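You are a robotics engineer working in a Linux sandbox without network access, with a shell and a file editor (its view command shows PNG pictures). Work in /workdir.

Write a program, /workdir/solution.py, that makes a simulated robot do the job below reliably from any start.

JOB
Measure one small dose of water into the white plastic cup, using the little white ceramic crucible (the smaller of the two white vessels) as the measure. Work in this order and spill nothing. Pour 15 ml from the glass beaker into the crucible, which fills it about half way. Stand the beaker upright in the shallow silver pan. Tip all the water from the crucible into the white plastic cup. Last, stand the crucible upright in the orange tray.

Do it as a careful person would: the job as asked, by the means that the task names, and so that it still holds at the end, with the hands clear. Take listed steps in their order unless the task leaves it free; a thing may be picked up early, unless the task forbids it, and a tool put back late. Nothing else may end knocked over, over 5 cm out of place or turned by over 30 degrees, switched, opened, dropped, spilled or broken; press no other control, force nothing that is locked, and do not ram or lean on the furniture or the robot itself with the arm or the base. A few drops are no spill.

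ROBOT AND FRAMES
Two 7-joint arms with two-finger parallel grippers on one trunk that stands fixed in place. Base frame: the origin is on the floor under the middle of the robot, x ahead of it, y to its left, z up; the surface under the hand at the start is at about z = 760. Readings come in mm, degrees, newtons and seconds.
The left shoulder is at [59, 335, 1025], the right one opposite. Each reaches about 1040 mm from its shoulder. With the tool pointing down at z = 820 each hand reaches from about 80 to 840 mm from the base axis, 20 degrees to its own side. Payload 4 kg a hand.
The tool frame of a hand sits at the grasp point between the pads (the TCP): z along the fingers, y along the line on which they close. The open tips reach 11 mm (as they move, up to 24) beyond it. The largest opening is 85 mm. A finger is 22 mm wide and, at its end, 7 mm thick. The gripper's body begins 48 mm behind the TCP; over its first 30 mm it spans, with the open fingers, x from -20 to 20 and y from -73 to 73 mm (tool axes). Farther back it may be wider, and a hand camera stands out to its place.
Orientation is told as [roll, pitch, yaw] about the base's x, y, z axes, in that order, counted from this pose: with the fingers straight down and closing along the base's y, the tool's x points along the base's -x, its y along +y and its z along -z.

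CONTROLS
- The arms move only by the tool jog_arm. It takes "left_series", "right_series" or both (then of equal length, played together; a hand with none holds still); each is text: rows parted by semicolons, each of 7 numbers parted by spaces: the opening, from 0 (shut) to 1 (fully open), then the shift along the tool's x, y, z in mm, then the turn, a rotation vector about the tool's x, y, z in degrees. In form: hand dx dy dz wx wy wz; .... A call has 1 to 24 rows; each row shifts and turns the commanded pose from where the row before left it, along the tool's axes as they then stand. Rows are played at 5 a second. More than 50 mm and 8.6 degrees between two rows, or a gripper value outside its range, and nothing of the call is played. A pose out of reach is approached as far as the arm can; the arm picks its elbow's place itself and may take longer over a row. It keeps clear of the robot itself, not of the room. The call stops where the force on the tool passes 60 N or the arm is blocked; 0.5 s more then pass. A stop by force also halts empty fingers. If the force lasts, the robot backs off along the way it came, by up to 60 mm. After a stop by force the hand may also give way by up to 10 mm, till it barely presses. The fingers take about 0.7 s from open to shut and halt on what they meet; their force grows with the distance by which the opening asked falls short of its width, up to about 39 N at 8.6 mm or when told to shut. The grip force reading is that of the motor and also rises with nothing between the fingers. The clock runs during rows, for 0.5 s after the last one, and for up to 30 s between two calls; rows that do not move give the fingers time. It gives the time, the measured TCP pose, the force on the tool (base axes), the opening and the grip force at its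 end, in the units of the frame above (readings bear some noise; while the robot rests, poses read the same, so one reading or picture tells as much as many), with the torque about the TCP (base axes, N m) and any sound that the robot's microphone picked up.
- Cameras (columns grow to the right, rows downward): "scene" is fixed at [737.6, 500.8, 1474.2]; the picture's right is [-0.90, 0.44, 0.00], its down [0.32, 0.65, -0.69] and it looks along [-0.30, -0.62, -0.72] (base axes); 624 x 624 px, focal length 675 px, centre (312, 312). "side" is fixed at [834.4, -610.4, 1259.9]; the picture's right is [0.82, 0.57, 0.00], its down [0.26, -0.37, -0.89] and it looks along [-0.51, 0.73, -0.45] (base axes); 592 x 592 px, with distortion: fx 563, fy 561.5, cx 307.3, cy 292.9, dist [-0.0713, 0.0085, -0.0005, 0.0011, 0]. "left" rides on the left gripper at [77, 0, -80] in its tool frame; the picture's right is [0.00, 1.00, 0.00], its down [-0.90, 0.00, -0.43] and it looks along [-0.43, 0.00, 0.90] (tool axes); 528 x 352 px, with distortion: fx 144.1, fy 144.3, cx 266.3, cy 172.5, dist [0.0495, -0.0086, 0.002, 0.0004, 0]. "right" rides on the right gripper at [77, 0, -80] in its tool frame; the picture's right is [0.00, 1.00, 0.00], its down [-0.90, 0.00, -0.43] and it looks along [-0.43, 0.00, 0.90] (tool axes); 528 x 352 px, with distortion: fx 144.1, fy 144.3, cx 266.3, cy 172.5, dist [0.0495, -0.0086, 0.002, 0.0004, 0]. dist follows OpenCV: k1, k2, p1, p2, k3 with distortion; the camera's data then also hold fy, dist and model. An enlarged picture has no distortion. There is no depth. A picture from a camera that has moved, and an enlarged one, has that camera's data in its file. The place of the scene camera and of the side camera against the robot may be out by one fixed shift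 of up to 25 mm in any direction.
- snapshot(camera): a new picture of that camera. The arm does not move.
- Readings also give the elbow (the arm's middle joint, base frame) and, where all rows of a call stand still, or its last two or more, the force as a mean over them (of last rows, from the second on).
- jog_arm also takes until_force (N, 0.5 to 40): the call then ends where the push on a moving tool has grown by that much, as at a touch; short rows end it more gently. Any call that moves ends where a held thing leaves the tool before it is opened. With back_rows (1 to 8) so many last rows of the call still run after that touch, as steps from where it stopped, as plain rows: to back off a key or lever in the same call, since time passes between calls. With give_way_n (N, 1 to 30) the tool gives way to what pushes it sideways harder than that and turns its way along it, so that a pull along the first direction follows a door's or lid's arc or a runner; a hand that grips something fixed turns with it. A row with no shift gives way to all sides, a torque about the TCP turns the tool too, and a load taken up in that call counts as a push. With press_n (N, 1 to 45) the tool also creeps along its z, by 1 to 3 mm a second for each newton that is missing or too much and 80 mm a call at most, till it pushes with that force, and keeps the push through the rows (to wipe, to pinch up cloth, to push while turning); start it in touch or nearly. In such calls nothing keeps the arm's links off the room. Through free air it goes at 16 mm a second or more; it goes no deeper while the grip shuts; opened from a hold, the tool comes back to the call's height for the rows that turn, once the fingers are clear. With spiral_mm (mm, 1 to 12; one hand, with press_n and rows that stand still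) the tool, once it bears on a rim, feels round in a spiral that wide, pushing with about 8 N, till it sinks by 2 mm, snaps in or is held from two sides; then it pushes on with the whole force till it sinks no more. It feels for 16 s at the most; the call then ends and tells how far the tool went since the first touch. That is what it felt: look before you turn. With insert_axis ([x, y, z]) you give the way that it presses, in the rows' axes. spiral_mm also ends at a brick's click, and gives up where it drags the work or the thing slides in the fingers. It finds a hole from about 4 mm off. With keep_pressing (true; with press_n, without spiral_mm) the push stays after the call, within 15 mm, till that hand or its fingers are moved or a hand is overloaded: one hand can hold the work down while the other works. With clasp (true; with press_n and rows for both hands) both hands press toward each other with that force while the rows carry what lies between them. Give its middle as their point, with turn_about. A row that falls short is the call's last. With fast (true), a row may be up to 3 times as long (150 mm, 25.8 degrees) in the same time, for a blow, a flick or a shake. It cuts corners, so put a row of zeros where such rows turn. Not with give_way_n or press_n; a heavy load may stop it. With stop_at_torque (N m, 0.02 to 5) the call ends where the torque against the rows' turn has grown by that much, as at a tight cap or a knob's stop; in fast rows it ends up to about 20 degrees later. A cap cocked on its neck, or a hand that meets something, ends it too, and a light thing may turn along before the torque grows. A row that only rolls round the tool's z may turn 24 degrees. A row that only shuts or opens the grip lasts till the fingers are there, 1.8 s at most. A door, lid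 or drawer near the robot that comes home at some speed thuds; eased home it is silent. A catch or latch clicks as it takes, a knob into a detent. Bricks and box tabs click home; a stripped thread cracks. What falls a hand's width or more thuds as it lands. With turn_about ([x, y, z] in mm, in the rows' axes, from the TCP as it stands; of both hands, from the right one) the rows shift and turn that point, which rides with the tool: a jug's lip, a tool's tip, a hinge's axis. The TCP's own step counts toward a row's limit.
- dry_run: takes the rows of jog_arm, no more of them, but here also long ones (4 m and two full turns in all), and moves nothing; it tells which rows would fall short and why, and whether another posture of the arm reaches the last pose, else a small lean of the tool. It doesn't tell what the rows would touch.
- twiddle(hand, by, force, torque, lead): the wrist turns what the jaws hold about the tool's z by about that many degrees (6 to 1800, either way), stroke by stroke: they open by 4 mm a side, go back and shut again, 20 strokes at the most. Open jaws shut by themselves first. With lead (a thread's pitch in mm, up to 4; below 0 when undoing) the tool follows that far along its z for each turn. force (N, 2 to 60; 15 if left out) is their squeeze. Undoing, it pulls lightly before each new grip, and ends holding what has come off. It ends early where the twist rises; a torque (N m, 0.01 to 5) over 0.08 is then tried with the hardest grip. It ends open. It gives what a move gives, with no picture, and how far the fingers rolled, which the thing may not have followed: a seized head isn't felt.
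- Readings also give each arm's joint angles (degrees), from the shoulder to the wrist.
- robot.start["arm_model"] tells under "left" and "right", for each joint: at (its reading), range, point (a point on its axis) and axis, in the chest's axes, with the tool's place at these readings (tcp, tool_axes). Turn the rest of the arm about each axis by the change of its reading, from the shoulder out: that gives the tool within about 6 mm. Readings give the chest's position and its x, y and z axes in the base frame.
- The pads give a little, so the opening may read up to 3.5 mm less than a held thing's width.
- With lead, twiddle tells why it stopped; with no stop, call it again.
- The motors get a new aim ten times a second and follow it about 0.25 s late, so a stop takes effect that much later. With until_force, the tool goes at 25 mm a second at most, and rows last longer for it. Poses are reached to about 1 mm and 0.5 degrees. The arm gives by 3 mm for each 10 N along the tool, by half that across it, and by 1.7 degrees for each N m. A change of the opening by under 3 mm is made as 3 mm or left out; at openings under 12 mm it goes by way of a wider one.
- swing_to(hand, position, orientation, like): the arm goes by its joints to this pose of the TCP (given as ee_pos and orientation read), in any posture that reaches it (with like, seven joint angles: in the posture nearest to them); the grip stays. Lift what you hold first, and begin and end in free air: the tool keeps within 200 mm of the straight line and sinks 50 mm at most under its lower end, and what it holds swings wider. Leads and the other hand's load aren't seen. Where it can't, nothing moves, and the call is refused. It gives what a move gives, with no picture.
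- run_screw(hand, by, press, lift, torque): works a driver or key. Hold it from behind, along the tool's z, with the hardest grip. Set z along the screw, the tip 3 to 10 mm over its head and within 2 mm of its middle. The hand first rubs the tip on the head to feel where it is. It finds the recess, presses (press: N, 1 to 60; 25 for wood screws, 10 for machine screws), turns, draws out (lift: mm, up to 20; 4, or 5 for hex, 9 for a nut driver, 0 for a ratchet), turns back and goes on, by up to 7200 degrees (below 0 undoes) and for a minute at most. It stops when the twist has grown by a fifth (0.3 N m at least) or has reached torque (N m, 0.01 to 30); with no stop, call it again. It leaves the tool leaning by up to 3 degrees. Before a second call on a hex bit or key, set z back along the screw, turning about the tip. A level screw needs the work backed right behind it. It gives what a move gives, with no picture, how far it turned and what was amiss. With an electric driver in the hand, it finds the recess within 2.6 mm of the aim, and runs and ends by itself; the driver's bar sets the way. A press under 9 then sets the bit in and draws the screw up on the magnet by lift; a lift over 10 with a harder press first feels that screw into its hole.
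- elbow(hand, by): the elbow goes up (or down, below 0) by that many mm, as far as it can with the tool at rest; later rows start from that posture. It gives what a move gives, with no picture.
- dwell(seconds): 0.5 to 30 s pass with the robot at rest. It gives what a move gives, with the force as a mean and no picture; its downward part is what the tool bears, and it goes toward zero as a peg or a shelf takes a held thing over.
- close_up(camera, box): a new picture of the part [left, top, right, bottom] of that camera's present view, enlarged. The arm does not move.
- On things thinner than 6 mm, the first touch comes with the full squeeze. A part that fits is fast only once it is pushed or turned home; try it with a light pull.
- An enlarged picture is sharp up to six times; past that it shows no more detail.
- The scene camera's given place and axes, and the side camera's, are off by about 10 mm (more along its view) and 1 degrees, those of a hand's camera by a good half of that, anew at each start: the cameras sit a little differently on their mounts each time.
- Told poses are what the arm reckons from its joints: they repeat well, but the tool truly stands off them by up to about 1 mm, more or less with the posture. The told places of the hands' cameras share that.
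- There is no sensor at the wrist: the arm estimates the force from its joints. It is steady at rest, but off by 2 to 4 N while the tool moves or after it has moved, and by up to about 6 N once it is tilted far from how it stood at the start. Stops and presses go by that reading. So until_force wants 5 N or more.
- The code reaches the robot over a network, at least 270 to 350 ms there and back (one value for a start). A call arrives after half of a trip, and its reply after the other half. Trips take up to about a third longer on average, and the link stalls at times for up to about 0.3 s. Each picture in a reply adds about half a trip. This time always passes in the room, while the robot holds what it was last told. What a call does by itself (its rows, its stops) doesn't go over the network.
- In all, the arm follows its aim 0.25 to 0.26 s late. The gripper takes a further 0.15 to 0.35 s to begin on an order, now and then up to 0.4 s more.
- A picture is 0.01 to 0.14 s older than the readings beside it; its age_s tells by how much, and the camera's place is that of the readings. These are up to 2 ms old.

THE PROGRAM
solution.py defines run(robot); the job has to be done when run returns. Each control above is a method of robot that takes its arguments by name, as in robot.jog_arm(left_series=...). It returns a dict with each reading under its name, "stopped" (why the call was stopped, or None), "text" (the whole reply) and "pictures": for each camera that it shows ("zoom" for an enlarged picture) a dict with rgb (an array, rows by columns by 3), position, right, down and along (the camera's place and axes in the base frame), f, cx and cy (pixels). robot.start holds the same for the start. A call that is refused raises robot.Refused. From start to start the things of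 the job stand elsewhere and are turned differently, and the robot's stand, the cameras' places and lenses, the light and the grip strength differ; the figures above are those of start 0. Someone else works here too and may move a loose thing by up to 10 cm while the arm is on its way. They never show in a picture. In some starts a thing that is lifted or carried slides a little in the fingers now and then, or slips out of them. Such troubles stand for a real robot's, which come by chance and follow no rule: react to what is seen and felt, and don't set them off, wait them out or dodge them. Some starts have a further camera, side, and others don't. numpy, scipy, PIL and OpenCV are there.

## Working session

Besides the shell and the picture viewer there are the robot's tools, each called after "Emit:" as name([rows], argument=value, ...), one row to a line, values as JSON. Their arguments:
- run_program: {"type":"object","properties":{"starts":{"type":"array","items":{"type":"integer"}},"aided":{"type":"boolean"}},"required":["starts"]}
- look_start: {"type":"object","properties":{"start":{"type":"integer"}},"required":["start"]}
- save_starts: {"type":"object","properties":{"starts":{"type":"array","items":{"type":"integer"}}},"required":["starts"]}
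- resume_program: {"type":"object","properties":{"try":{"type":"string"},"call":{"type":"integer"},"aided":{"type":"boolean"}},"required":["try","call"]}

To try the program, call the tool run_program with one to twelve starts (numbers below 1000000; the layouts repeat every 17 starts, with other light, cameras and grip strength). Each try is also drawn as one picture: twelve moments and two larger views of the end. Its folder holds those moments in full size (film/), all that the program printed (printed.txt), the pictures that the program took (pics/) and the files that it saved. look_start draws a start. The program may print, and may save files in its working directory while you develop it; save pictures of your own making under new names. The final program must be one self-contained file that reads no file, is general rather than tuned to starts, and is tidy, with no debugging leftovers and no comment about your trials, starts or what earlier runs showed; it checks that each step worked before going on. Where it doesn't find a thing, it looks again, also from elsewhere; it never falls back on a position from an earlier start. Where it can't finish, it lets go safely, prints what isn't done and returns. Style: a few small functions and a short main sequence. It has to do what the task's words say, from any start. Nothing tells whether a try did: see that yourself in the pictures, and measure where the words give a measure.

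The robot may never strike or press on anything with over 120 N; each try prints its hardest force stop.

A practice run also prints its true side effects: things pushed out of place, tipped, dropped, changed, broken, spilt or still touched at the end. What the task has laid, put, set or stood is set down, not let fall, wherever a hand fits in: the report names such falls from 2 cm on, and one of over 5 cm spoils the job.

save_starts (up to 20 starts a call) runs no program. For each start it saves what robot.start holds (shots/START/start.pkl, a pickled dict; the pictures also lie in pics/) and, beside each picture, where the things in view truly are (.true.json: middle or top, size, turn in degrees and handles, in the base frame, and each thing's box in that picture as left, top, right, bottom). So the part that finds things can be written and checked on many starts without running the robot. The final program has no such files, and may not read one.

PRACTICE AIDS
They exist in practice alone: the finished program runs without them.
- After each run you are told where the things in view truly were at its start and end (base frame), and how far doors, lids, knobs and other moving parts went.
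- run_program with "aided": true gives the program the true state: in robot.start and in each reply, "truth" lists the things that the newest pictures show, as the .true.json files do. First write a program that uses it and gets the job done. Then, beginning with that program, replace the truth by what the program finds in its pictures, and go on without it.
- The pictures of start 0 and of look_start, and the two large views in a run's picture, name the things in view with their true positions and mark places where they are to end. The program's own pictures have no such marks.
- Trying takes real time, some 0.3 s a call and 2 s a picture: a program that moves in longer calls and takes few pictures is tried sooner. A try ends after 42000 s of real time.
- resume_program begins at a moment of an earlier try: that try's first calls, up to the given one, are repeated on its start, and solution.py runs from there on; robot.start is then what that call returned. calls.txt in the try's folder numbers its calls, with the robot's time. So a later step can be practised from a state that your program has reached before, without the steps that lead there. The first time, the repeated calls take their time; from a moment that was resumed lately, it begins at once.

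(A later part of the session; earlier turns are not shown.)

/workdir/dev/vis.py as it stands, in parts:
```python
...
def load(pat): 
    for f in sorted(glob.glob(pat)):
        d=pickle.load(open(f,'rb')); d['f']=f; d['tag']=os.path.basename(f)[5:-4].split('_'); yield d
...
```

Emit:
run_program(starts=[6,103,116,117,10,21,120,121,122,123,124,125], aided=true)

```text
start 6: the program ran to its end; ended at 383 s after 186 calls; force stops 0; side effects: none; picture: runs/020_start6/film.png
truly, at the start (base frame, mm): lab beaker middle [391.0, 9.0, 807.0], turned 99.0 degrees; crucible middle [381.0, -86.0, 780.0], turned -133.0 degrees; weighing pan middle [657.0, -168.0, 768.0], turned -101.0 degrees; plastic cup middle [628.0, 268.0, 790.0], turned 68.0 degrees; small sample tray middle [617.0, -18.0, 772.0], turned 124.0 degrees
truly, at the end (base frame, mm): lab beaker middle [659.0, -169.0, 811.0], turned 159.0 degrees; crucible middle [619.0, -18.0, 784.0], turned -13.0 degrees; weighing pan middle [657.0, -168.0, 767.0], turned -101.0 degrees; plastic cup middle [628.0, 268.0, 790.0], turned 68.0 degrees; small sample tray middle [617.0, -18.0, 772.0], turned 124.0 degrees; bench cloth middle [363.0, 618.0, 901.0], its own corners [[250.0, 707.0, 901.0], [272.0, 511.0, 901.0], [469.0, 532.0, 901.0], [447.0, 728.0, 901.0]], 100% lying open; keyboard middle [510.0, -540.0, 773.0], turned -87.0 degrees; focus knob middle [410.0, 760.0, 948.0], turned to 0.0 degrees (shut 0.0, open 270.0); metallurgical microscope power switch middle [335.0, 800.0, 941.0], turned to -0.0 degrees (shut 0.0, open 24.0); flat monitor middle [760.0, -600.0, 920.0], turned -93.0 degrees
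truly, parts that move: focus knob turns from 0 (shut) to 270 (open) degrees: 0 at the start, 0 to 0 on the way, 0 at the end; metallurgical microscope power switch turns from 0 (shut) to 24 (open) degrees: -0 at the start, -0 to -0 on the way, -0 at the end
14.5 ml are in the crucible
calls 186 clock 383 real 2332

start 103: the program ran to its end; ended at 436 s after 199 calls; force stops 0; side effects: none; picture: runs/020_start103/film.png
truly, at the start (base frame, mm): lab beaker middle [416.0, -220.0, 807.0], turned 20.0 degrees; crucible middle [551.0, 53.0, 780.0], turned 98.0 degrees; weighing pan middle [577.0, -135.0, 768.0], turned 111.0 degrees; plastic cup middle [501.0, 136.0, 790.0], turned -7.0 degrees; small sample tray middle [700.0, 166.0, 772.0], turned 37.0 degrees; bench cloth middle [363.0, 618.0, 901.0], its own corners [[250.0, 707.0, 901.0], [272.0, 511.0, 901.0], [469.0, 532.0, 901.0], [447.0, 728.0, 901.0]], 100% lying open
truly, at the end (base frame, mm): lab beaker middle [577.0, -136.0, 811.0], turned 20.0 degrees; crucible middle [701.0, 166.0, 784.0], turned -23.0 degrees; weighing pan middle [577.0, -135.0, 767.0], turned 111.0 degrees; plastic cup middle [501.0, 136.0, 790.0], turned -7.0 degrees; small sample tray middle [700.0, 166.0, 772.0], turned 37.0 degrees; bench cloth middle [363.0, 618.0, 901.0], its own corners [[250.0, 707.0, 901.0], [272.0, 511.0, 901.0], [469.0, 532.0, 901.0], [447.0, 728.0, 901.0]], 100% lying open; keyboard middle [510.0, -540.0, 773.0], turned -87.0 degrees; focus knob middle [410.0, 760.0, 948.0], turned to 0.0 degrees (shut 0.0, open 270.0); metallurgical microscope power switch middle [335.0, 800.0, 941.0], turned to -0.0 degrees (shut 0.0, open 24.0); flat monitor middle [760.0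, -600.0, 920.0], turned -93.0 degrees
truly, parts that move: focus knob turns from 0 (shut) to 270 (open) degrees: 0 at the start, 0 to 0 on the way, 0 at the end; metallurgical microscope power switch turns from 0 (shut) to 24 (open) degrees: -0 at the start, -0 to -0 on the way, -0 at the end
18.2 ml are in the crucible
calls 199 clock 436 real 2399

start 116: the program ran to its end; ended at 408 s after 200 calls; force stops 0; side effects: none; picture: runs/020_start116/film.png
truly, at the start (base frame, mm): lab beaker middle [392.0, -64.0, 807.0], turned 12.0 degrees; crucible middle [395.0, -175.0, 780.0], turned 130.0 degrees; weighing pan middle [595.0, 10.0, 768.0], turned 103.0 degrees; plastic cup middle [390.0, 45.0, 790.0], turned -22.0 degrees; small sample tray middle [580.0, 171.0, 772.0], turned 78.0 degrees; keyboard middle [510.0, -540.0, 773.0], turned -87.0 degrees; flat monitor middle [760.0, -600.0, 920.0], turned -93.0 degrees
truly, at the end (base frame, mm): lab beaker middle [596.0, 11.0, 811.0], turned -93.0 degrees; crucible middle [582.0, 171.0, 784.0], turned -139.0 degrees; weighing pan middle [595.0, 10.0, 767.0], turned 103.0 degrees; plastic cup middle [390.0, 45.0, 790.0], turned -22.0 degrees; small sample tray middle [580.0, 171.0, 772.0], turned 78.0 degrees; bench cloth middle [363.0, 618.0, 901.0], its own corners [[250.0, 707.0, 901.0], [272.0, 511.0, 901.0], [469.0, 532.0, 901.0], [447.0, 728.0, 901.0]], 100% lying open; keyboard middle [510.0, -540.0, 773.0], turned -87.0 degrees; metallurgical microscope power switch middle [335.0, 800.0, 941.0], turned to -0.0 degrees (shut 0.0, open 24.0); flat monitor middle [760.0, -600.0, 920.0], turned -93.0 degrees
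truly, parts that move: focus knob turns from 0 (shut) to 270 (open) degrees: 0 at the start, 0 to 0 on the way, 0 at the end; metallurgical microscope power switch turns from 0 (shut) to 24 (open) degrees: -0 at the start, -0 to -0 on the way, -0 at the end
14.0 ml are in the crucible
calls 200 clock 408 real 2366

start 117: the program ran to its end; ended at 406 s after 195 calls; force stops 0; side effects: none; picture: runs/020_start117/film.png
truly, at the start (base frame, mm): lab beaker middle [636.0, -234.0, 807.0], turned -9.0 degrees; crucible middle [490.0, -95.0, 780.0], turned 114.0 degrees; weighing pan middle [764.0, -253.0, 768.0], turned -112.0 degrees; plastic cup middle [550.0, 240.0, 790.0], turned -15.0 degrees; small sample tray middle [626.0, -76.0, 772.0], turned -35.0 degrees; keyboard middle [560.0, -590.0, 773.0], turned -87.0 degrees
truly, at the end (base frame, mm): lab beaker middle [766.0, -253.0, 811.0], turned -159.0 degrees; crucible middle [625.0, -78.0, 784.0], turned 84.0 degrees; weighing pan middle [764.0, -253.0, 767.0], turned -112.0 degrees; plastic cup middle [550.0, 240.0, 790.0], turned -15.0 degrees; small sample tray middle [626.0, -76.0, 772.0], turned -35.0 degrees; bench cloth middle [413.0, 568.0, 901.0], its own corners [[300.0, 657.0, 901.0], [322.0, 461.0, 901.0], [519.0, 482.0, 901.0], [497.0, 678.0, 901.0]], 100% lying open; focus knob middle [460.0, 710.0, 948.0], turned to 0.0 degrees (shut 0.0, open 270.0); metallurgical microscope power switch middle [385.0, 750.0, 941.0], turned to -0.0 degrees (shut 0.0, open 24.0); keyboard middle [560.0, -590.0, 773.0], turned -87.0 degrees
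truly, parts that move: focus knob turns from 0 (shut) to 270 (open) degrees: 0 at the start, 0 to 0 on the way, 0 at the end; metallurgical microscope power switch turns from 0 (shut) to 24 (open) degrees: -0 at the start, -0 to -0 on the way, -0 at the end
14.6 ml are in the crucible
calls 195 clock 405 real 2411

start 10: the program ran to its end; ended at 246 s after 141 calls; force stops 0; side effects: beaker a tipped; spilled 158 ml or g; something was spilt; picture: runs/020_start10/film.png
truly, at the start (base frame, mm): lab beaker middle [547.0, -175.0, 807.0], turned 74.0 degrees; crucible middle [425.0, -8.0, 780.0], turned -40.0 degrees; weighing pan middle [757.0, -28.0, 768.0], turned 95.0 degrees; plastic cup middle [518.0, 226.0, 790.0], turned 88.0 degrees; small sample tray middle [689.0, 139.0, 772.0], turned -154.0 degrees
truly, at the end (base frame, mm): lab beaker middle [446.0, -180.0, 793.0], turned 76.0 degrees; crucible middle [425.0, -8.0, 780.0], turned -40.0 degrees; weighing pan middle [757.0, -28.0, 768.0], turned 95.0 degrees; plastic cup middle [518.0, 226.0, 790.0], turned 88.0 degrees; small sample tray middle [689.0, 139.0, 772.0], turned -154.0 degrees; keyboard middle [510.0, -540.0, 773.0], turned -87.0 degrees; flat monitor middle [760.0, -600.0, 920.0], turned -93.0 degrees
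truly, parts that move: focus knob turns from 0 (shut) to 270 (open) degrees: 0 at the start, 0 to 0 on the way, 0 at the end; metallurgical microscope power switch turns from 0 (shut) to 24 (open) degrees: -0 at the start, -0 to -0 on the way, -0 at the end
Taking it afresh: the beaker is slipping out
Stopped: the beaker is not to be seen. Not done: pour the dose into the crucible; stand the beaker in the pan; tip the water into the cup; stand the crucible in the tray
calls 141 clock 242 real 905

start 21: the program ran to its end; ended at 289 s after 167 calls; force stops 0; side effects: beaker a tipped; spilled 159 ml or g; beaker a was dropped, not set down; something was spilt; picture: runs/020_start21/film.png
truly, at the start (base frame, mm): lab beaker middle [596.0, -82.0, 807.0], turned -175.0 degrees; crucible middle [541.0, 134.0, 780.0], turned 166.0 degrees; weighing pan middle [597.0, -211.0, 768.0], turned -148.0 degrees; plastic cup middle [482.0, 252.0, 790.0], turned -115.0 degrees; small sample tray middle [389.0, 117.0, 772.0], turned 164.0 degrees; bench cloth middle [363.0, 618.0, 901.0], its own corners [[250.0, 707.0, 901.0], [272.0, 511.0, 901.0], [469.0, 532.0, 901.0], [447.0, 728.0, 901.0]], 100% lying open
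truly, at the end (base frame, mm): lab beaker middle [653.0, 109.0, 793.0], turned 170.0 degrees; crucible middle [533.0, 141.0, 780.0], turned -180.0 degrees; weighing pan middle [597.0, -211.0, 768.0], turned -148.0 degrees; plastic cup middle [482.0, 252.0, 790.0], turned -115.0 degrees; small sample tray middle [389.0, 117.0, 772.0], turned 164.0 degrees; keyboard middle [510.0, -540.0, 773.0], turned -87.0 degrees; flat monitor middle [760.0, -600.0, 920.0], turned -93.0 degrees
truly, parts that move: focus knob turns from 0 (shut) to 270 (open) degrees: 0 at the start, 0 to 0 on the way, 0 at the end; metallurgical microscope power switch turns from 0 (shut) to 24 (open) degrees: -0 at the start, -0 to -0 on the way, -0 at the end
Taking it afresh: the beaker has slid too far
Taking it afresh: the beaker is slipping out
Stopped: the beaker is not to be seen. Not done: pour the dose into the crucible; stand the beaker in the pan; tip the water into the cup; stand the crucible in the tray
calls 167 clock 286 real 1585

start 120: the program ran to its end; ended at 408 s after 193 calls; force stops 0; side effects: none; picture: runs/020_start120/film.png
truly, at the start (base frame, mm): lab beaker middle [416.0, -220.0, 807.0], turned 20.0 degrees; crucible middle [551.0, 53.0, 780.0], turned 98.0 degrees; weighing pan middle [577.0, -135.0, 768.0], turned 111.0 degrees; plastic cup middle [501.0, 136.0, 790.0], turned -7.0 degrees; small sample tray middle [700.0, 166.0, 772.0], turned 37.0 degrees
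truly, at the end (base frame, mm): lab beaker middle [577.0, -133.0, 811.0], turned -70.0 degrees; crucible middle [700.0, 166.0, 784.0], turned -25.0 degrees; weighing pan middle [577.0, -135.0, 767.0], turned 111.0 degrees; plastic cup middle [501.0, 136.0, 790.0], turned -7.0 degrees; small sample tray middle [700.0, 166.0, 772.0], turned 37.0 degrees; bench cloth middle [363.0, 618.0, 901.0], its own corners [[250.0, 707.0, 901.0], [271.0, 511.0, 901.0], [469.0, 532.0, 901.0], [447.0, 728.0, 901.0]], 100% lying open; keyboard middle [510.0, -540.0, 773.0], turned -87.0 degrees; focus knob middle [410.0, 760.0, 948.0], turned to 0.0 degrees (shut 0.0, open 270.0); metallurgical microscope power switch middle [335.0, 800.0, 941.0], turned to -0.0 degrees (shut 0.0, open 24.0); flat monitor middle [760.0, -600.0, 920.0], turned -93.0 degrees
truly, parts that move: focus knob turns from 0 (shut) to 270 (open) degrees: 0 at the start, 0 to 0 on the way, 0 at the end; metallurgical microscope power switch turns from 0 (shut) to 24 (open) degrees: -0 at the start, -0 to -0 on the way, -0 at the end
14.0 ml are in the crucible
Stopped: it found no way there; nothing moved. Not done: 
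calls 192 clock 407 real 1991

start 121: the program ran to its end; ended at 484 s after 239 calls; force stops 0; side effects: none; picture: runs/020_start121/film.png
truly, at the start (base frame, mm): lab beaker middle [505.0, -203.0, 807.0], turned -172.0 degrees; crucible middle [721.0, -17.0, 780.0], turned 0.0 degrees; weighing pan middle [705.0, -127.0, 768.0], turned -46.0 degrees; plastic cup middle [488.0, 58.0, 790.0], turned 89.0 degrees; small sample tray middle [533.0, 239.0, 772.0], turned 159.0 degrees
truly, at the end (base frame, mm): lab beaker middle [712.0, -128.0, 811.0], turned 156.0 degrees; crucible middle [532.0, 240.0, 784.0], turned 61.0 degrees; weighing pan middle [708.0, -128.0, 767.0], turned -46.0 degrees; plastic cup middle [488.0, 58.0, 790.0], turned 89.0 degrees; small sample tray middle [533.0, 239.0, 772.0], turned 159.0 degrees; bench cloth middle [413.0, 618.0, 901.0], its own corners [[300.0, 707.0, 901.0], [322.0, 511.0, 901.0], [519.0, 532.0, 901.0], [497.0, 728.0, 901.0]], 100% lying open; keyboard middle [560.0, -540.0, 773.0], turned -87.0 degrees; focus knob middle [460.0, 760.0, 948.0], turned to 0.0 degrees (shut 0.0, open 270.0); metallurgical microscope power switch middle [385.0, 800.0, 941.0], turned to -0.0 degrees (shut 0.0, open 24.0)
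truly, parts that move: focus knob turns from 0 (shut) to 270 (open) degrees: 0 at the start, 0 to 0 on the way, 0 at the end; metallurgical microscope power switch turns from 0 (shut) to 24 (open) degrees: -0 at the start, -0 to -0 on the way, -0 at the end
15.1 ml are in the crucible
calls 239 clock 484 real 2683

start 122: the program ran to its end; ended at 394 s after 192 calls; force stops 0; side effects: none; picture: runs/020_start122/film.png
truly, at the start (base frame, mm): lab beaker middle [551.0, -182.0, 807.0], turned 88.0 degrees; crucible middle [476.0, 27.0, 780.0], turned -104.0 degrees; weighing pan middle [771.0, -107.0, 768.0], turned -173.0 degrees; plastic cup middle [550.0, 12.0, 790.0], turned 9.0 degrees; small sample tray middle [697.0, 167.0, 772.0], turned 112.0 degrees
truly, at the end (base frame, mm): lab beaker middle [773.0, -105.0, 811.0], turned -121.0 degrees; crucible middle [698.0, 167.0, 784.0], turned -91.0 degrees; weighing pan middle [771.0, -107.0, 767.0], turned -173.0 degrees; plastic cup middle [550.0, 12.0, 790.0], turned 9.0 degrees; small sample tray middle [697.0, 167.0, 772.0], turned 112.0 degrees; bench cloth middle [413.0, 618.0, 901.0], its own corners [[300.0, 707.0, 901.0], [321.0, 511.0, 901.0], [519.0, 532.0, 901.0], [497.0, 728.0, 901.0]], 100% lying open; keyboard middle [560.0, -540.0, 773.0], turned -87.0 degrees
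truly, parts that move: focus knob turns from 0 (shut) to 270 (open) degrees: 0 at the start, 0 to 0 on the way, 0 at the end; metallurgical microscope power switch turns from 0 (shut) to 24 (open) degrees: -0 at the start, -0 to -0 on the way, -0 at the end
15.0 ml are in the crucible
calls 192 clock 393 real 2356

start 123: the program ran to its end; ended at 420 s after 224 calls; force stops 0; side effects: none; picture: runs/020_start123/film.png
truly, at the start (base frame, mm): lab beaker middle [596.0, -82.0, 807.0], turned -175.0 degrees; crucible middle [541.0, 134.0, 780.0], turned 166.0 degrees; weighing pan middle [597.0, -211.0, 768.0], turned -148.0 degrees; plastic cup middle [482.0, 252.0, 790.0], turned -115.0 degrees; small sample tray middle [389.0, 117.0, 772.0], turned 164.0 degrees
truly, at the end (base frame, mm): lab beaker middle [598.0, -215.0, 811.0], turned 108.0 degrees; crucible middle [389.0, 117.0, 784.0], turned -164.0 degrees; weighing pan middle [597.0, -211.0, 767.0], turned -148.0 degrees; plastic cup middle [482.0, 252.0, 790.0], turned -115.0 degrees; small sample tray middle [389.0, 117.0, 772.0], turned 164.0 degrees; bench cloth middle [363.0, 618.0, 901.0], its own corners [[250.0, 707.0, 901.0], [272.0, 511.0, 901.0], [469.0, 532.0, 901.0], [447.0, 728.0, 901.0]], 100% lying open; keyboard middle [510.0, -540.0, 773.0], turned -87.0 degrees; focus knob middle [410.0, 760.0, 948.0], turned to 0.0 degrees (shut 0.0, open 270.0); metallurgical microscope power switch middle [335.0, 800.0, 941.0], turned to -0.0 degrees (shut 0.0, open 24.0)
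truly, parts that move: focus knob turns from 0 (shut) to 270 (open) degrees: 0 at the start, 0 to 0 on the way, 0 at the end; metallurgical microscope power switch turns from 0 (shut) to 24 (open) degrees: -0 at the start, -0 to -0 on the way, -0 at the end
14.7 ml are in the crucible
Looking again: the tray is not where it was
Looking again: the tray is not where it was
calls 224 clock 420 real 2306

start 124: the program ran to its end; ended at 404 s after 194 calls; force stops 0; side effects: none; picture: runs/020_start124/film.png
truly, at the start (base frame, mm): lab beaker middle [526.0, -266.0, 807.0], turned -176.0 degrees; crucible middle [507.0, -17.0, 780.0], turned -70.0 degrees; weighing pan middle [778.0, -131.0, 768.0], turned 67.0 degrees; plastic cup middle [599.0, 56.0, 790.0], turned -52.0 degrees; small sample tray middle [790.0, 191.0, 772.0], turned -45.0 degrees; bench cloth middle [413.0, 568.0, 901.0], its own corners [[300.0, 657.0, 901.0], [322.0, 461.0, 901.0], [519.0, 482.0, 901.0], [497.0, 678.0, 901.0]], 100% lying open
truly, at the end (base frame, mm): lab beaker middle [780.0, -132.0, 811.0], turned 154.0 degrees; crucible middle [792.0, 192.0, 784.0], turned 31.0 degrees; weighing pan middle [778.0, -131.0, 767.0], turned 67.0 degrees; plastic cup middle [598.0, 55.0, 790.0], turned -52.0 degrees; small sample tray middle [790.0, 191.0, 772.0], turned -45.0 degrees; bench cloth middle [413.0, 568.0, 901.0], its own corners [[300.0, 657.0, 901.0], [322.0, 461.0, 901.0], [519.0, 482.0, 901.0], [497.0, 678.0, 901.0]], 100% lying open; focus knob middle [460.0, 710.0, 948.0], turned to 0.0 degrees (shut 0.0, open 270.0); metallurgical microscope power switch middle [385.0, 750.0, 941.0], turned to -0.0 degrees (shut 0.0, open 24.0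); keyboard middle [560.0, -590.0, 773.0], turned -87.0 degrees
truly, parts that move: focus knob turns from 0 (shut) to 270 (open) degrees: 0 at the start, 0 to 0 on the way, 0 at the end; metallurgical microscope power switch turns from 0 (shut) to 24 (open) degrees: -0 at the start, -0 to -0 on the way, -0 at the end
15.8 ml are in the crucible
calls 194 clock 404 real 2387

start 125: the program ran to its end; ended at 368 s after 182 calls; force stops 0; side effects: none; picture: runs/020_start125/film.png
truly, at the start (base frame, mm): lab beaker middle [391.0, 9.0, 807.0], turned 99.0 degrees; crucible middle [381.0, -86.0, 780.0], turned -133.0 degrees; weighing pan middle [657.0, -168.0, 768.0], turned -101.0 degrees; plastic cup middle [628.0, 268.0, 790.0], turned 68.0 degrees; small sample tray middle [617.0, -18.0, 772.0], turned 124.0 degrees
truly, at the end (base frame, mm): lab beaker middle [661.0, -170.0, 811.0], turned 148.0 degrees; crucible middle [618.0, -17.0, 784.0], turned -18.0 degrees; weighing pan middle [658.0, -169.0, 767.0], turned -101.0 degrees; plastic cup middle [628.0, 268.0, 790.0], turned 68.0 degrees; small sample tray middle [617.0, -19.0, 772.0], turned 124.0 degrees; bench cloth middle [363.0, 618.0, 901.0], its own corners [[250.0, 707.0, 901.0], [272.0, 511.0, 901.0], [469.0, 532.0, 901.0], [447.0, 728.0, 901.0]], 100% lying open; keyboard middle [510.0, -540.0, 773.0], turned -87.0 degrees; flat monitor middle [760.0, -600.0, 920.0], turned -93.0 degrees
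14.5 ml are in the crucible
calls 182 clock 368 real 2378
```

```bash
cd /workdir; grep -v survey runs/020_start10/ev.txt | cut -c1-210 | head -24; echo; grep -E "take|put_back" runs/020_start10/log.txt | cut -c1-230 | tail -16; echo; grep -v survey runs/020_start21/ev.txt | cut -c1-210 | head -48
```

```text
56 102  plan left cost 0.62 lee 24 lean 30 (0 h-45) (-20 h-105) (0 h-90) (0 h-45)
56 102  plan right cost 1.00 lee 16 lean 30 (0 h45) (-20 h-105) (-20 h90) (20 h60)
56 102  plan left cost 0.62 lee 24 lean 30 (0 h-45) (-20 h-105) (0 h-90) (0 h-45)
56 102  plan right cost 1.00 lee 16 lean 30 (0 h45) (-20 h-105) (-20 h90) (20 h60)
58 123  plan left cost 0.52 lee 24 lean 30 (-20 h-105) (0 h-90) (0 h-45)
64 138 take sight l beaker OK sc 0.50 [ 548.7 -173.7] err [ 1.2 -0.6] dz -0.7 head -105/-106 depth None
66 140 take sight l beaker OK sc 0.52 [ 548.6 -174.1] err [ 1.1 -1. ] dz -0.1 head -108/-106 depth None
69 146 take sight l beaker OK sc 0.40 [ 549.2 -172.8] err [1.6 0.3] dz 0.5 head -105/-106 depth None
72 151 take grip beaker sc 0.46 slide [-1.3  0.  -0.6] tw 0 w 69.8 err [-0.1  0.5 -0.2] tilt 0/-0 lvl 45.0
74 154 take grip beaker sc 0.47 slide [-0.9  0.  -0.4] tw 0 w 69.8 err [-0.2  0.7  0.4] tilt 0/-0 lvl 45.6
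75 157 take STOPPED stopped in row 6 (left hand): the held thing left the tool; the commanded pose is now the measured one
76 157 take RAISE Slipped the beaker is slipping out
79 164 put_back/touch_down touch -8.2 None
83 171 find sight l beaker no sc 0.10 [ 549.2 -172.8] err [102.7   5.3]  
86 171 find guess beaker [ 688. -182.] [ 446.5 -178.1]
87 171 find sight l beaker no sc 0.08 [ 688. -182.] err [241.5  -3.9]  
90 179 find sight l beaker no sc 0.09 [ 549.2 -172.8] err [102.7   5.3]  
93 179 find guess beaker [ 688. -186.] [ 446.5 -178.1]
94 179 find sight l beaker no sc 0.03 [ 688. -186.] err [241.5  -7.9]  
101 193 find sight l beaker no sc 0.13 [ 549.2 -172.8] err [102.7   5.3]  
104 193 find guess beaker [ 688. -186.] [ 446.5 -178.1]
105 193 find sight l beaker no sc 0.02 [ 688. -186.] err [241.5  -7.9]  
107 201 find sight l beaker no sc -1.00 [ 549.2 -172.8] err [102.7   5.3]  
110 201 find guess beaker [ 688. -188.] [ 446.5 -178.1]

61 132.3 take jog_arm left [399.9, 150.6, 910.4] [-0.1, 4.9, 134.9] [-20.9, 35.1, -70.0, 112.9, 41.0, 55.5, -23.1] 85.0 [-0.3, -0.6, -1.0] None 
62 135.3 take jog_arm left [389.9, 5.9, 910.5] [-0.1, 25.0, 86.6] [-16.8, 53.0, -82.1, 110.0, 51.7, 47.3, 10.7] 85.0 [1.8, 0.1, -0.9] None 
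63 138.2 take jog_arm left [555.8, -137.3, 909.0] [0.2, 29.9, 75.4] [6.8, 71.9, -80.4, 57.6, 49.0, 69.9, 44.7] 85.0 [1.5, -0.1, -1.1] None 
65 140.1 take jog_arm left [558.7, -136.4, 893.2] [0.0, 29.9, 74.9] [6.6, 73.8, -81.2, 57.9, 50.9, 69.4, 45.2] 85.0 [1.6, -0.3, -1.0] None 
67 142.0 take jog_arm left [558.0, -140.5, 887.9] [0.1, 30.3, 75.0] [6.8, 74.3, -80.9, 58.0, 50.9, 68.6, 45.2] 85.0 [1.5, 0.1, -0.7] None 
68 146.2 take jog_arm left [548.9, -174.7, 829.1] [0.1, 29.9, 75.0] [10.8, 78.4, -77.1, 57.5, 52.8, 63.0, 44.4] 85.0 [1.5, 0.9, 0.9] None 
70 149.1 take jog_arm left [548.9, -174.4, 829.1] [0.0, 30.0, 75.0] [10.7, 78.4, -77.1, 57.7, 52.7, 62.8, 44.4] 69.8 [1.5, 0.0, 1.0] None 
71 151.2 take jog_arm left [548.6, -174.0, 842.2] [-0.1, 30.0, 74.8] [10.6, 77.8, -78.5, 57.5, 53.3, 64.2, 43.8] 69.8 [1.3, 0.6, -2.9] None 
73 154.0 take jog_arm left [549.2, -173.7, 868.6] [-0.1, 30.1, 74.9] [10.9, 75.6, -79.0, 56.1, 51.7, 66.4, 44.0] 69.8 [1.8, 0.2, -4.6] None 
75 156.8 take jog_arm left [548.4, -174.6, 910.1] [-0.2, 30.1, 75.1] [11.7, 72.2, -79.5, 53.7, 49.4, 69.7, 43.9] 54.2 [2.9, 0.7, -1.6] stopped in row 6 (left hand): the held thing left the tool; the commanded pose is now the measu
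77 158.8 put_back/touch_down jog_arm left [549.1, -173.1, 910.1] [-0.2, 30.1, 75.1] [11.6, 72.3, -79.6, 53.7, 49.4, 69.8, 44.0] 0.0 [2.7, 0.3, -1.7] None 
78 160.4 put_back/touch_down jog_arm left [549.1, -173.9, 873.1] [0.4, 30.0, 75.4] [11.3, 74.8, -77.8, 55.4, 50.0, 66.7, 44.4] 0.0 [1.7, 0.3, -0.7] None 
79 164.5 put_back/touch_down jog_arm left [549.4, -173.7, 820.2] [-0.2, 30.1, 75.1] [10.4, 78.8, -76.2, 58.6, 52.7, 61.3, 44.2] 0.0 [1.8, 0.4, -0.9] None 
80 167.0 put_back jog_arm left [549.7, -173.5, 820.4] [-0.2, 30.1, 75.1] [10.4, 78.8, -76.2, 58.6, 52.7, 61.3, 44.3] 85.0 [1.9, 0.5, -1.0] None 
81 169.8 put_back jog_arm left [558.2, -137.3, 885.2] [-0.3, 30.1, 75.1] [6.3, 73.6, -79.2, 59.2, 49.7, 67.1, 45.3] 85.0 [2.6, 0.2, -1.1] None 
82 171.1 put_back jog_arm left [559.0, -137.8, 910.3] [0.3, 30.0, 75.4] [7.2, 71.8, -79.7, 56.4, 48.0, 70.2, 45.8] 85.0 [1.4, 0.7, -1.9] None 

59 105  plan left cost 0.77 lee 18 lean 40 (0 h-45) (0 h3) (0 h-117) (0 h-87)
59 105  plan right cost 1.00 lee 15 lean 40 (0 h45) (0 h3) (-20 h123) (-20 h48)
59 105  plan left cost 0.77 lee 18 lean 40 (0 h-45) (0 h3) (0 h-117) (0 h-87)
59 105  plan right cost 1.00 lee 15 lean 40 (0 h45) (0 h3) (-20 h123) (-20 h48)
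61 125  plan left cost 0.67 lee 18 lean 40 (0 h3) (0 h-117) (0 h-87)
65 136 take sight l beaker OK sc 0.67 [593.3 -81.9] err [-0.7  0.3] dz -2.8 head 6/5 depth None
67 137 take sight l beaker OK sc 0.64 [593.5 -81.5] err [-0.5  0.7] dz -2.4 head 6/5 depth None
70 143 take sight l beaker OK sc 0.48 [594.2 -81.5] err [0.2 0.7] dz -1.4 head 6/5 depth None
73 149 take RAISE Slipped the beaker has slid too far
76 153 put_back/touch_down touch 1.0 stopped in row 3 (left hand): the force on the tool changed by as much as was asked; the commanded pose now lies on the row's line, as far along as the tool got
80 159 find sight l beaker OK sc 0.63 [593.5 -81.3] err [-0.5 -0.1] dz -2.8 head 6/5 depth None
80 159  plan left cost 0.65 lee 18 lean 40 (-20 h6) (0 h-114) (0 h-99)
86 173 take sight l beaker OK sc 0.64 [593.4 -81.4] err [-0.6 -0.2] dz -2.8 head 6/5 depth None
88 175 take sight l beaker OK sc 0.62 [593.7 -81.1] err [-0.3  0.1] dz -2.2 head 6/5 depth None
91 181 take sight l beaker OK sc 0.48 [594.5 -80.9] err [0.5 0.3] dz -1.3 head 6/5 depth None
94 186 take grip beaker sc 0.59 slide [ 0.8  0.  -1.4] tw 0 w 69.8 err [ 0.8  0.5 -1.8] tilt 0/0 lvl 44.1
96 188 take grip beaker sc 0.56 slide [ 0.9  0.  -2.2] tw 0 w 69.8 err [ 0.5  1.1 -1.5] tilt 0/-0 lvl 43.9
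98 191 take grip beaker sc 0.58 slide [ 1.4  0.  -1.5] tw 0 w 69.8 err [ 0.8  0.9 -1.7] tilt 0/-0 lvl 44.1
98 191  plan left cost 0.52 lee 17 lean 39.9000429436622 (-20 h-113) (0 h-98)
102 201 measure_out STOPPED stopped in row 14 (left hand): the held thing left the tool; the commanded pose is now the measured one
104 205 measure_out sight l crucible OK sc 0.48 [532.6 140.6] err [-0.4 -0.4] dz -1.0 
105 205 measure_out RAISE Slipped the beaker is slipping out
107 209 find sight l beaker no sc 0.15 [594.5 -80.9] err [ -56.6 -190.2]  
110 209 find guess beaker [594. -50.] [651.  109.3]
111 209 find sight l beaker no sc 0.22 [594. -50.] err [ -57.  -159.3]  
116 221 find sight l beaker no sc 0.05 [594.5 -80.9] err [ -56.6 -190.2]  
119 221 find guess beaker [ 638. -328.] [651.  109.3]
119 221 find sight l beaker no sc -1.00 [ 638. -328.] err [ -13.  -437.3]  
124 232 find sight l beaker no sc 0.07 [594.5 -80.9] err [ -56.6 -190.2]  
127 232 find guess beaker [ 628. -320.] [651.  109.3]
128 232 find sight l beaker no sc 0.07 [ 628. -320.] err [ -23.  -429.3]  
130 241 find sight l beaker no sc -1.00 [594.5 -80.9] err [ -56.6 -190.2]  
133 241 find guess beaker [ 630. -320.] [651.  109.3]
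133 241 find sight l beaker no sc -1.00 [ 630. -320.] err [ -21.  -429.3]  
136 249 find sight l beaker no sc 0.10 [594.5 -80.9] err [ -56.6 -190.2]  
139 249 find guess beaker [ 628. -322.] [651.  109.3]
140 249 find sight l beaker no sc 0.07 [ 628. -322.] err [ -23.  -431.3]  
143 258 find sight l beaker no sc 0.16 [594.5 -80.9] err [ -56.6 -190.2]  
146 258 find guess beaker [ 628. -322.] [651.  109.3]
146 258 find sight l beaker no sc -1.00 [ 628. -322.] err [ -23.  -431.3]  
149 266 find sight l beaker no sc 0.10 [594.5 -80.9] err [ -56.6 -190.2]  
152 266 find guess beaker [ 626. -320.] [651.  109.3]
153 266 find sight l beaker no sc 0.07 [ 626. -320.] err [ -25.  -429.3]  
157 278 find sight l beaker no sc -1.00 [594.5 -80.9] err [ -56.6 -190.2]  
160 278 find guess beaker [ 626. -322.] [651.  109.3]
160 278 find sight l beaker no sc -1.00 [ 626. -322.] err [ -25.  -431.3]  
163 286 find sight l beaker no sc 0.08 [594.5 -80.9] err [ -56.6 -190.2]  
166 286 find guess beaker [ 626. -322.] [651.  109.3]
```

```bash
cd /workdir; sed -n '/^7[0-6] /p' runs/020_start10/calls.txt | cut -c1-400; echo; grep -E "take|put_back|measure" runs/020_start21/log.txt | cut -c1-200 | awk '$1>=69 && $1<=106'; ls runs/020_start10/film runs/020_start10 | head -30; python3 - <<'E'
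import pickle,glob
for r,ns in(('020_start10',(69,72,74,76)),('020_start21',(70,73,91,94,96,98,104,105)),('020_start120',range(66,78))):
    for n in ns:
        for f in glob.glob(f'/workdir/runs/{r}/p{n:03d}_*'):
            d=pickle.load(open(f,'rb')); s=d['kw']['camera']; x=d['truth']['lab beaker']
            print(r,n,d['state']['clock'],d['state'][s+'_ee_pos'],d['state'][s+'_gripper_width'],d['state'][s+'_finger_force'],x['centre'],x.get('tilt'),x['yaw'])
E
```

```text
70 149.1 s jog_arm
71 151.2 s jog_arm
72 151.6 s close_up
73 154.0 s jog_arm
74 154.4 s close_up
75 156.8 s jog_arm
76 157.2 s close_up

69 143.4 take jog_arm left [593.0, -81.5, 828.2] [0.3, 39.7, -174.1] [58.8, 51.0, 12.1, 85.1, 49.6, 31.8, -99.0] 85.3 [-3.5, 0.2, 1.3] None 
71 146.2 take jog_arm left [592.8, -82.0, 828.6] [0.3, 39.8, -174.2] [58.9, 51.0, 12.0, 85.0, 49.6, 31.9, -98.9] 69.8 [-3.4, -0.5, 1.4] None 
72 148.8 take jog_arm left [593.6, -81.7, 843.1] [-0.2, 40.1, -173.9] [58.7, 49.9, 11.5, 84.2, 48.7, 34.2, -97.4] 70.6 [0.2, 1.0, -0.9] None 
74 150.7 put_back/touch_down jog_arm left [593.4, -81.2, 843.3] [0.2, 40.2, -173.7] [58.9, 49.7, 11.8, 84.7, 49.0, 33.6, -97.9] 70.6 [1.2, 0.9, 1.2] None 
75 151.9 put_back/touch_down jog_arm left [592.6, -81.7, 843.0] [-0.2, 40.1, -174.1] [58.8, 49.8, 11.5, 84.4, 48.8, 34.0, -97.4] 70.6 [1.9, 0.6, 2.2] None 
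76 153.4 put_back/touch_down jog_arm left [592.6, -81.5, 843.2] [0.0, 39.8, -174.0] [58.5, 49.7, 11.3, 84.4, 48.5, 33.9, -97.0] 70.6 [0.5, 1.7, 0.8] stopped in row 3 (left hand): the force on the tool
77 155.5 put_back jog_arm left [592.5, -81.9, 843.1] [-0.2, 39.3, -174.1] [57.9, 49.7, 10.5, 83.9, 47.8, 34.6, -95.9] 85.0 [0.1, 0.1, -0.1] None 
78 157.9 put_back jog_arm left [549.9, -86.7, 895.2] [0.4, 39.2, -173.7] [61.3, 42.5, 9.4, 87.2, 46.0, 39.6, -95.1] 85.0 [0.7, 1.7, -0.9] None 
79 159.1 put_back jog_arm left [550.5, -86.2, 910.3] [-0.3, 39.2, -174.1] [61.0, 41.4, 8.7, 86.1, 45.0, 41.9, -92.9] 85.0 [-0.3, 3.0, -0.4] None 
83 168.1 take jog_arm left [550.6, -85.8, 910.2] [-0.5, 39.0, -174.3] [44.1, 43.4, -20.0, 85.1, 65.2, 54.5, -104.0] 85.0 [-1.6, 0.3, -0.6] None 
84 170.6 take jog_arm left [389.8, -86.5, 909.5] [0.3, 39.4, -173.9] [58.3, 36.4, -21.8, 100.8, 64.7, 60.0, -124.1] 85.0 [-0.6, 0.5, -0.6] None 
85 172.8 take jog_arm left [545.9, -85.9, 909.9] [-0.2, 39.9, -174.0] [45.0, 43.0, -19.4, 86.4, 66.4, 54.2, -106.3] 85.0 [-2.2, 0.0, -0.8] None 
87 174.6 take jog_arm left [545.0, -86.6, 885.0] [0.0, 40.4, -174.0] [46.3, 45.0, -17.6, 88.1, 69.2, 52.0, -110.7] 85.0 [-0.2, 1.9, 0.2] None 
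89 176.4 take jog_arm left [549.7, -86.1, 882.4] [-0.1, 39.9, -174.1] [45.7, 45.4, -17.8, 87.3, 68.7, 51.8, -109.6] 85.0 [-1.3, -0.3, 0.0] None 
90 180.7 take jog_arm left [593.5, -81.6, 828.1] [-0.1, 39.9, -174.0] [43.9, 52.3, -14.5, 83.9, 72.5, 46.5, -111.0] 85.0 [-1.3, 1.5, 0.7] None 
92 183.5 take jog_arm left [593.2, -81.8, 828.4] [-0.1, 39.9, -174.0] [43.9, 52.3, -14.5, 83.9, 72.6, 46.5, -111.1] 69.8 [-1.1, 1.1, 0.2] None 
93 185.6 take jog_arm left [594.0, -79.9, 842.4] [-0.1, 39.9, -174.0] [42.8, 51.0, -16.2, 83.8, 72.0, 47.9, -109.4] 69.8 [-2.3, -0.3, -4.8] None 
95 188.2 take jog_arm left [593.4, -81.7, 868.5] [0.5, 40.1, -173.6] [42.5, 48.8, -17.1, 83.2, 70.0, 49.2, -106.9] 69.8 [-1.5, 0.2, -4.7] None 
97 190.9 take jog_arm left [593.2, -80.8, 909.6] [-0.1, 40.3, -174.0] [41.7, 45.6, -18.7, 81.2, 66.2, 52.7, -100.9] 69.8 [-0.7, 1.3, -3.2] None 
101 196.8 measure_out jog_arm left [592.6, -81.4, 909.7] [-0.2, 40.3, -174.0] [31.1, 50.7, -40.2, 80.7, 80.1, 64.8, -105.3] 69.8 [-1.7, 0.1, -2.3] None 
102 200.8 measure_out jog_arm left [592.5, 59.6, 909.4] [0.1, 40.1, 134.2] [-18.8, 45.1, -57.7, 108.5, 81.6, 18.4, -45.1] 0.0 [-1.8, 3.1, 1.2] stopped in row 14 (left hand): the held thing left the to
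103 205.4 measure_out jog_arm left [590.0, 243.8, 909.6] [0.2, 40.1, 66.3] [-33.8, 82.3, -96.8, 61.0, 46.3, 94.8, 80.5] 0.0 [0.3, 1.3, 0.1] None 
106 209.3 put_back jog_arm left [590.1, 244.0, 909.7] [0.2, 40.1, 66.3] [-33.8, 82.3, -96.8, 61.1, 46.3, 94.7, 80.5] 85.3 [0.3, 1.4, 0.1] None 
runs/020_start10:
__pycache__
calls.txt
ev.txt
film
film.png
log.txt
p007_surve_scene_.pkl
p008_surve_side_.pkl
p011_surve_left_.pkl
p012_surve_left_tray.pkl
p013_surve_left_pan.pkl
p014_surve_left_cup.pkl
p015_surve_left_crucible.pkl
p018_surve_left_.pkl
p019_surve_left_tray.pkl
p020_surve_left_cup.pkl
p021_surve_left_crucible.pkl
p024_surve_left_.pkl
p025_surve_left_tray.pkl
p026_surve_left_beaker.pkl
p027_surve_left_pan.pkl
p028_surve_left_cup.pkl
p029_surve_left_crucible.pkl
p036_surve_right_.pkl
p037_surve_right_tray.pkl
p038_surve_right_beaker.pkl
p039_surve_right_pan.pkl
p040_surve_right_crucible.pkl
p043_surve_right_.pkl
020_start10 69 146.2 [548.9, -174.7, 829.1] 85.0 0.1 [547.0, -175.0, 807.0] 0 74.0
020_start10 72 151.2 [548.6, -174.0, 842.2] 69.8 34.5 [549.0, -175.0, 821.0] 0 74.0
020_start10 74 154.0 [549.2, -173.7, 868.6] 69.8 34.7 [549.0, -175.0, 847.0] 0 74.0
020_start10 76 156.8 [548.4, -174.6, 910.1] 54.2 1.6 [486.0, -167.0, 794.0] 89 63.0
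020_start21 70 143.4 [593.0, -81.5, 828.2] 85.3 0.0 [596.0, -82.0, 807.0] 0 -175.0
020_start21 73 148.8 [593.6, -81.7, 843.1] 70.6 35.0 [597.0, -81.0, 808.0] 0 -175.0
020_start21 91 180.7 [593.5, -81.6, 828.1] 85.0 0.1 [596.0, -81.0, 807.0] 0 -175.0
020_start21 94 185.6 [594.0, -79.9, 842.4] 69.8 34.4 [596.0, -80.0, 822.0] 0 -175.0
020_start21 96 188.2 [593.4, -81.7, 868.5] 69.8 34.6 [596.0, -82.0, 847.0] 0 -175.0
020_start21 98 190.9 [593.2, -80.8, 909.6] 69.8 34.6 [596.0, -81.0, 889.0] 0 -175.0
020_start21 104 205.4 [590.0, 243.8, 909.6] 0.0 27.1 [652.0, 109.0, 794.0] 89 170.0
020_start21 105 205.4 [590.0, 243.8, 909.6] 0.0 27.1 [653.0, 109.0, 793.0] 89 170.0
020_start120 69 145.7 [452.6, -205.4, 909.9] 85.2 0.0 [416.0, -220.0, 807.0] 0 20.0
020_start120 71 147.6 [452.6, -205.6, 893.2] 85.2 0.1 [416.0, -220.0, 807.0] 0 20.0
020_start120 74 153.5 [417.5, -217.8, 828.2] 85.2 0.0 [416.0, -220.0, 807.0] 0 20.0
020_start120 77 158.5 [418.1, -219.0, 842.8] 70.0 43.0 [417.0, -219.0, 821.0] 0 20.0
```

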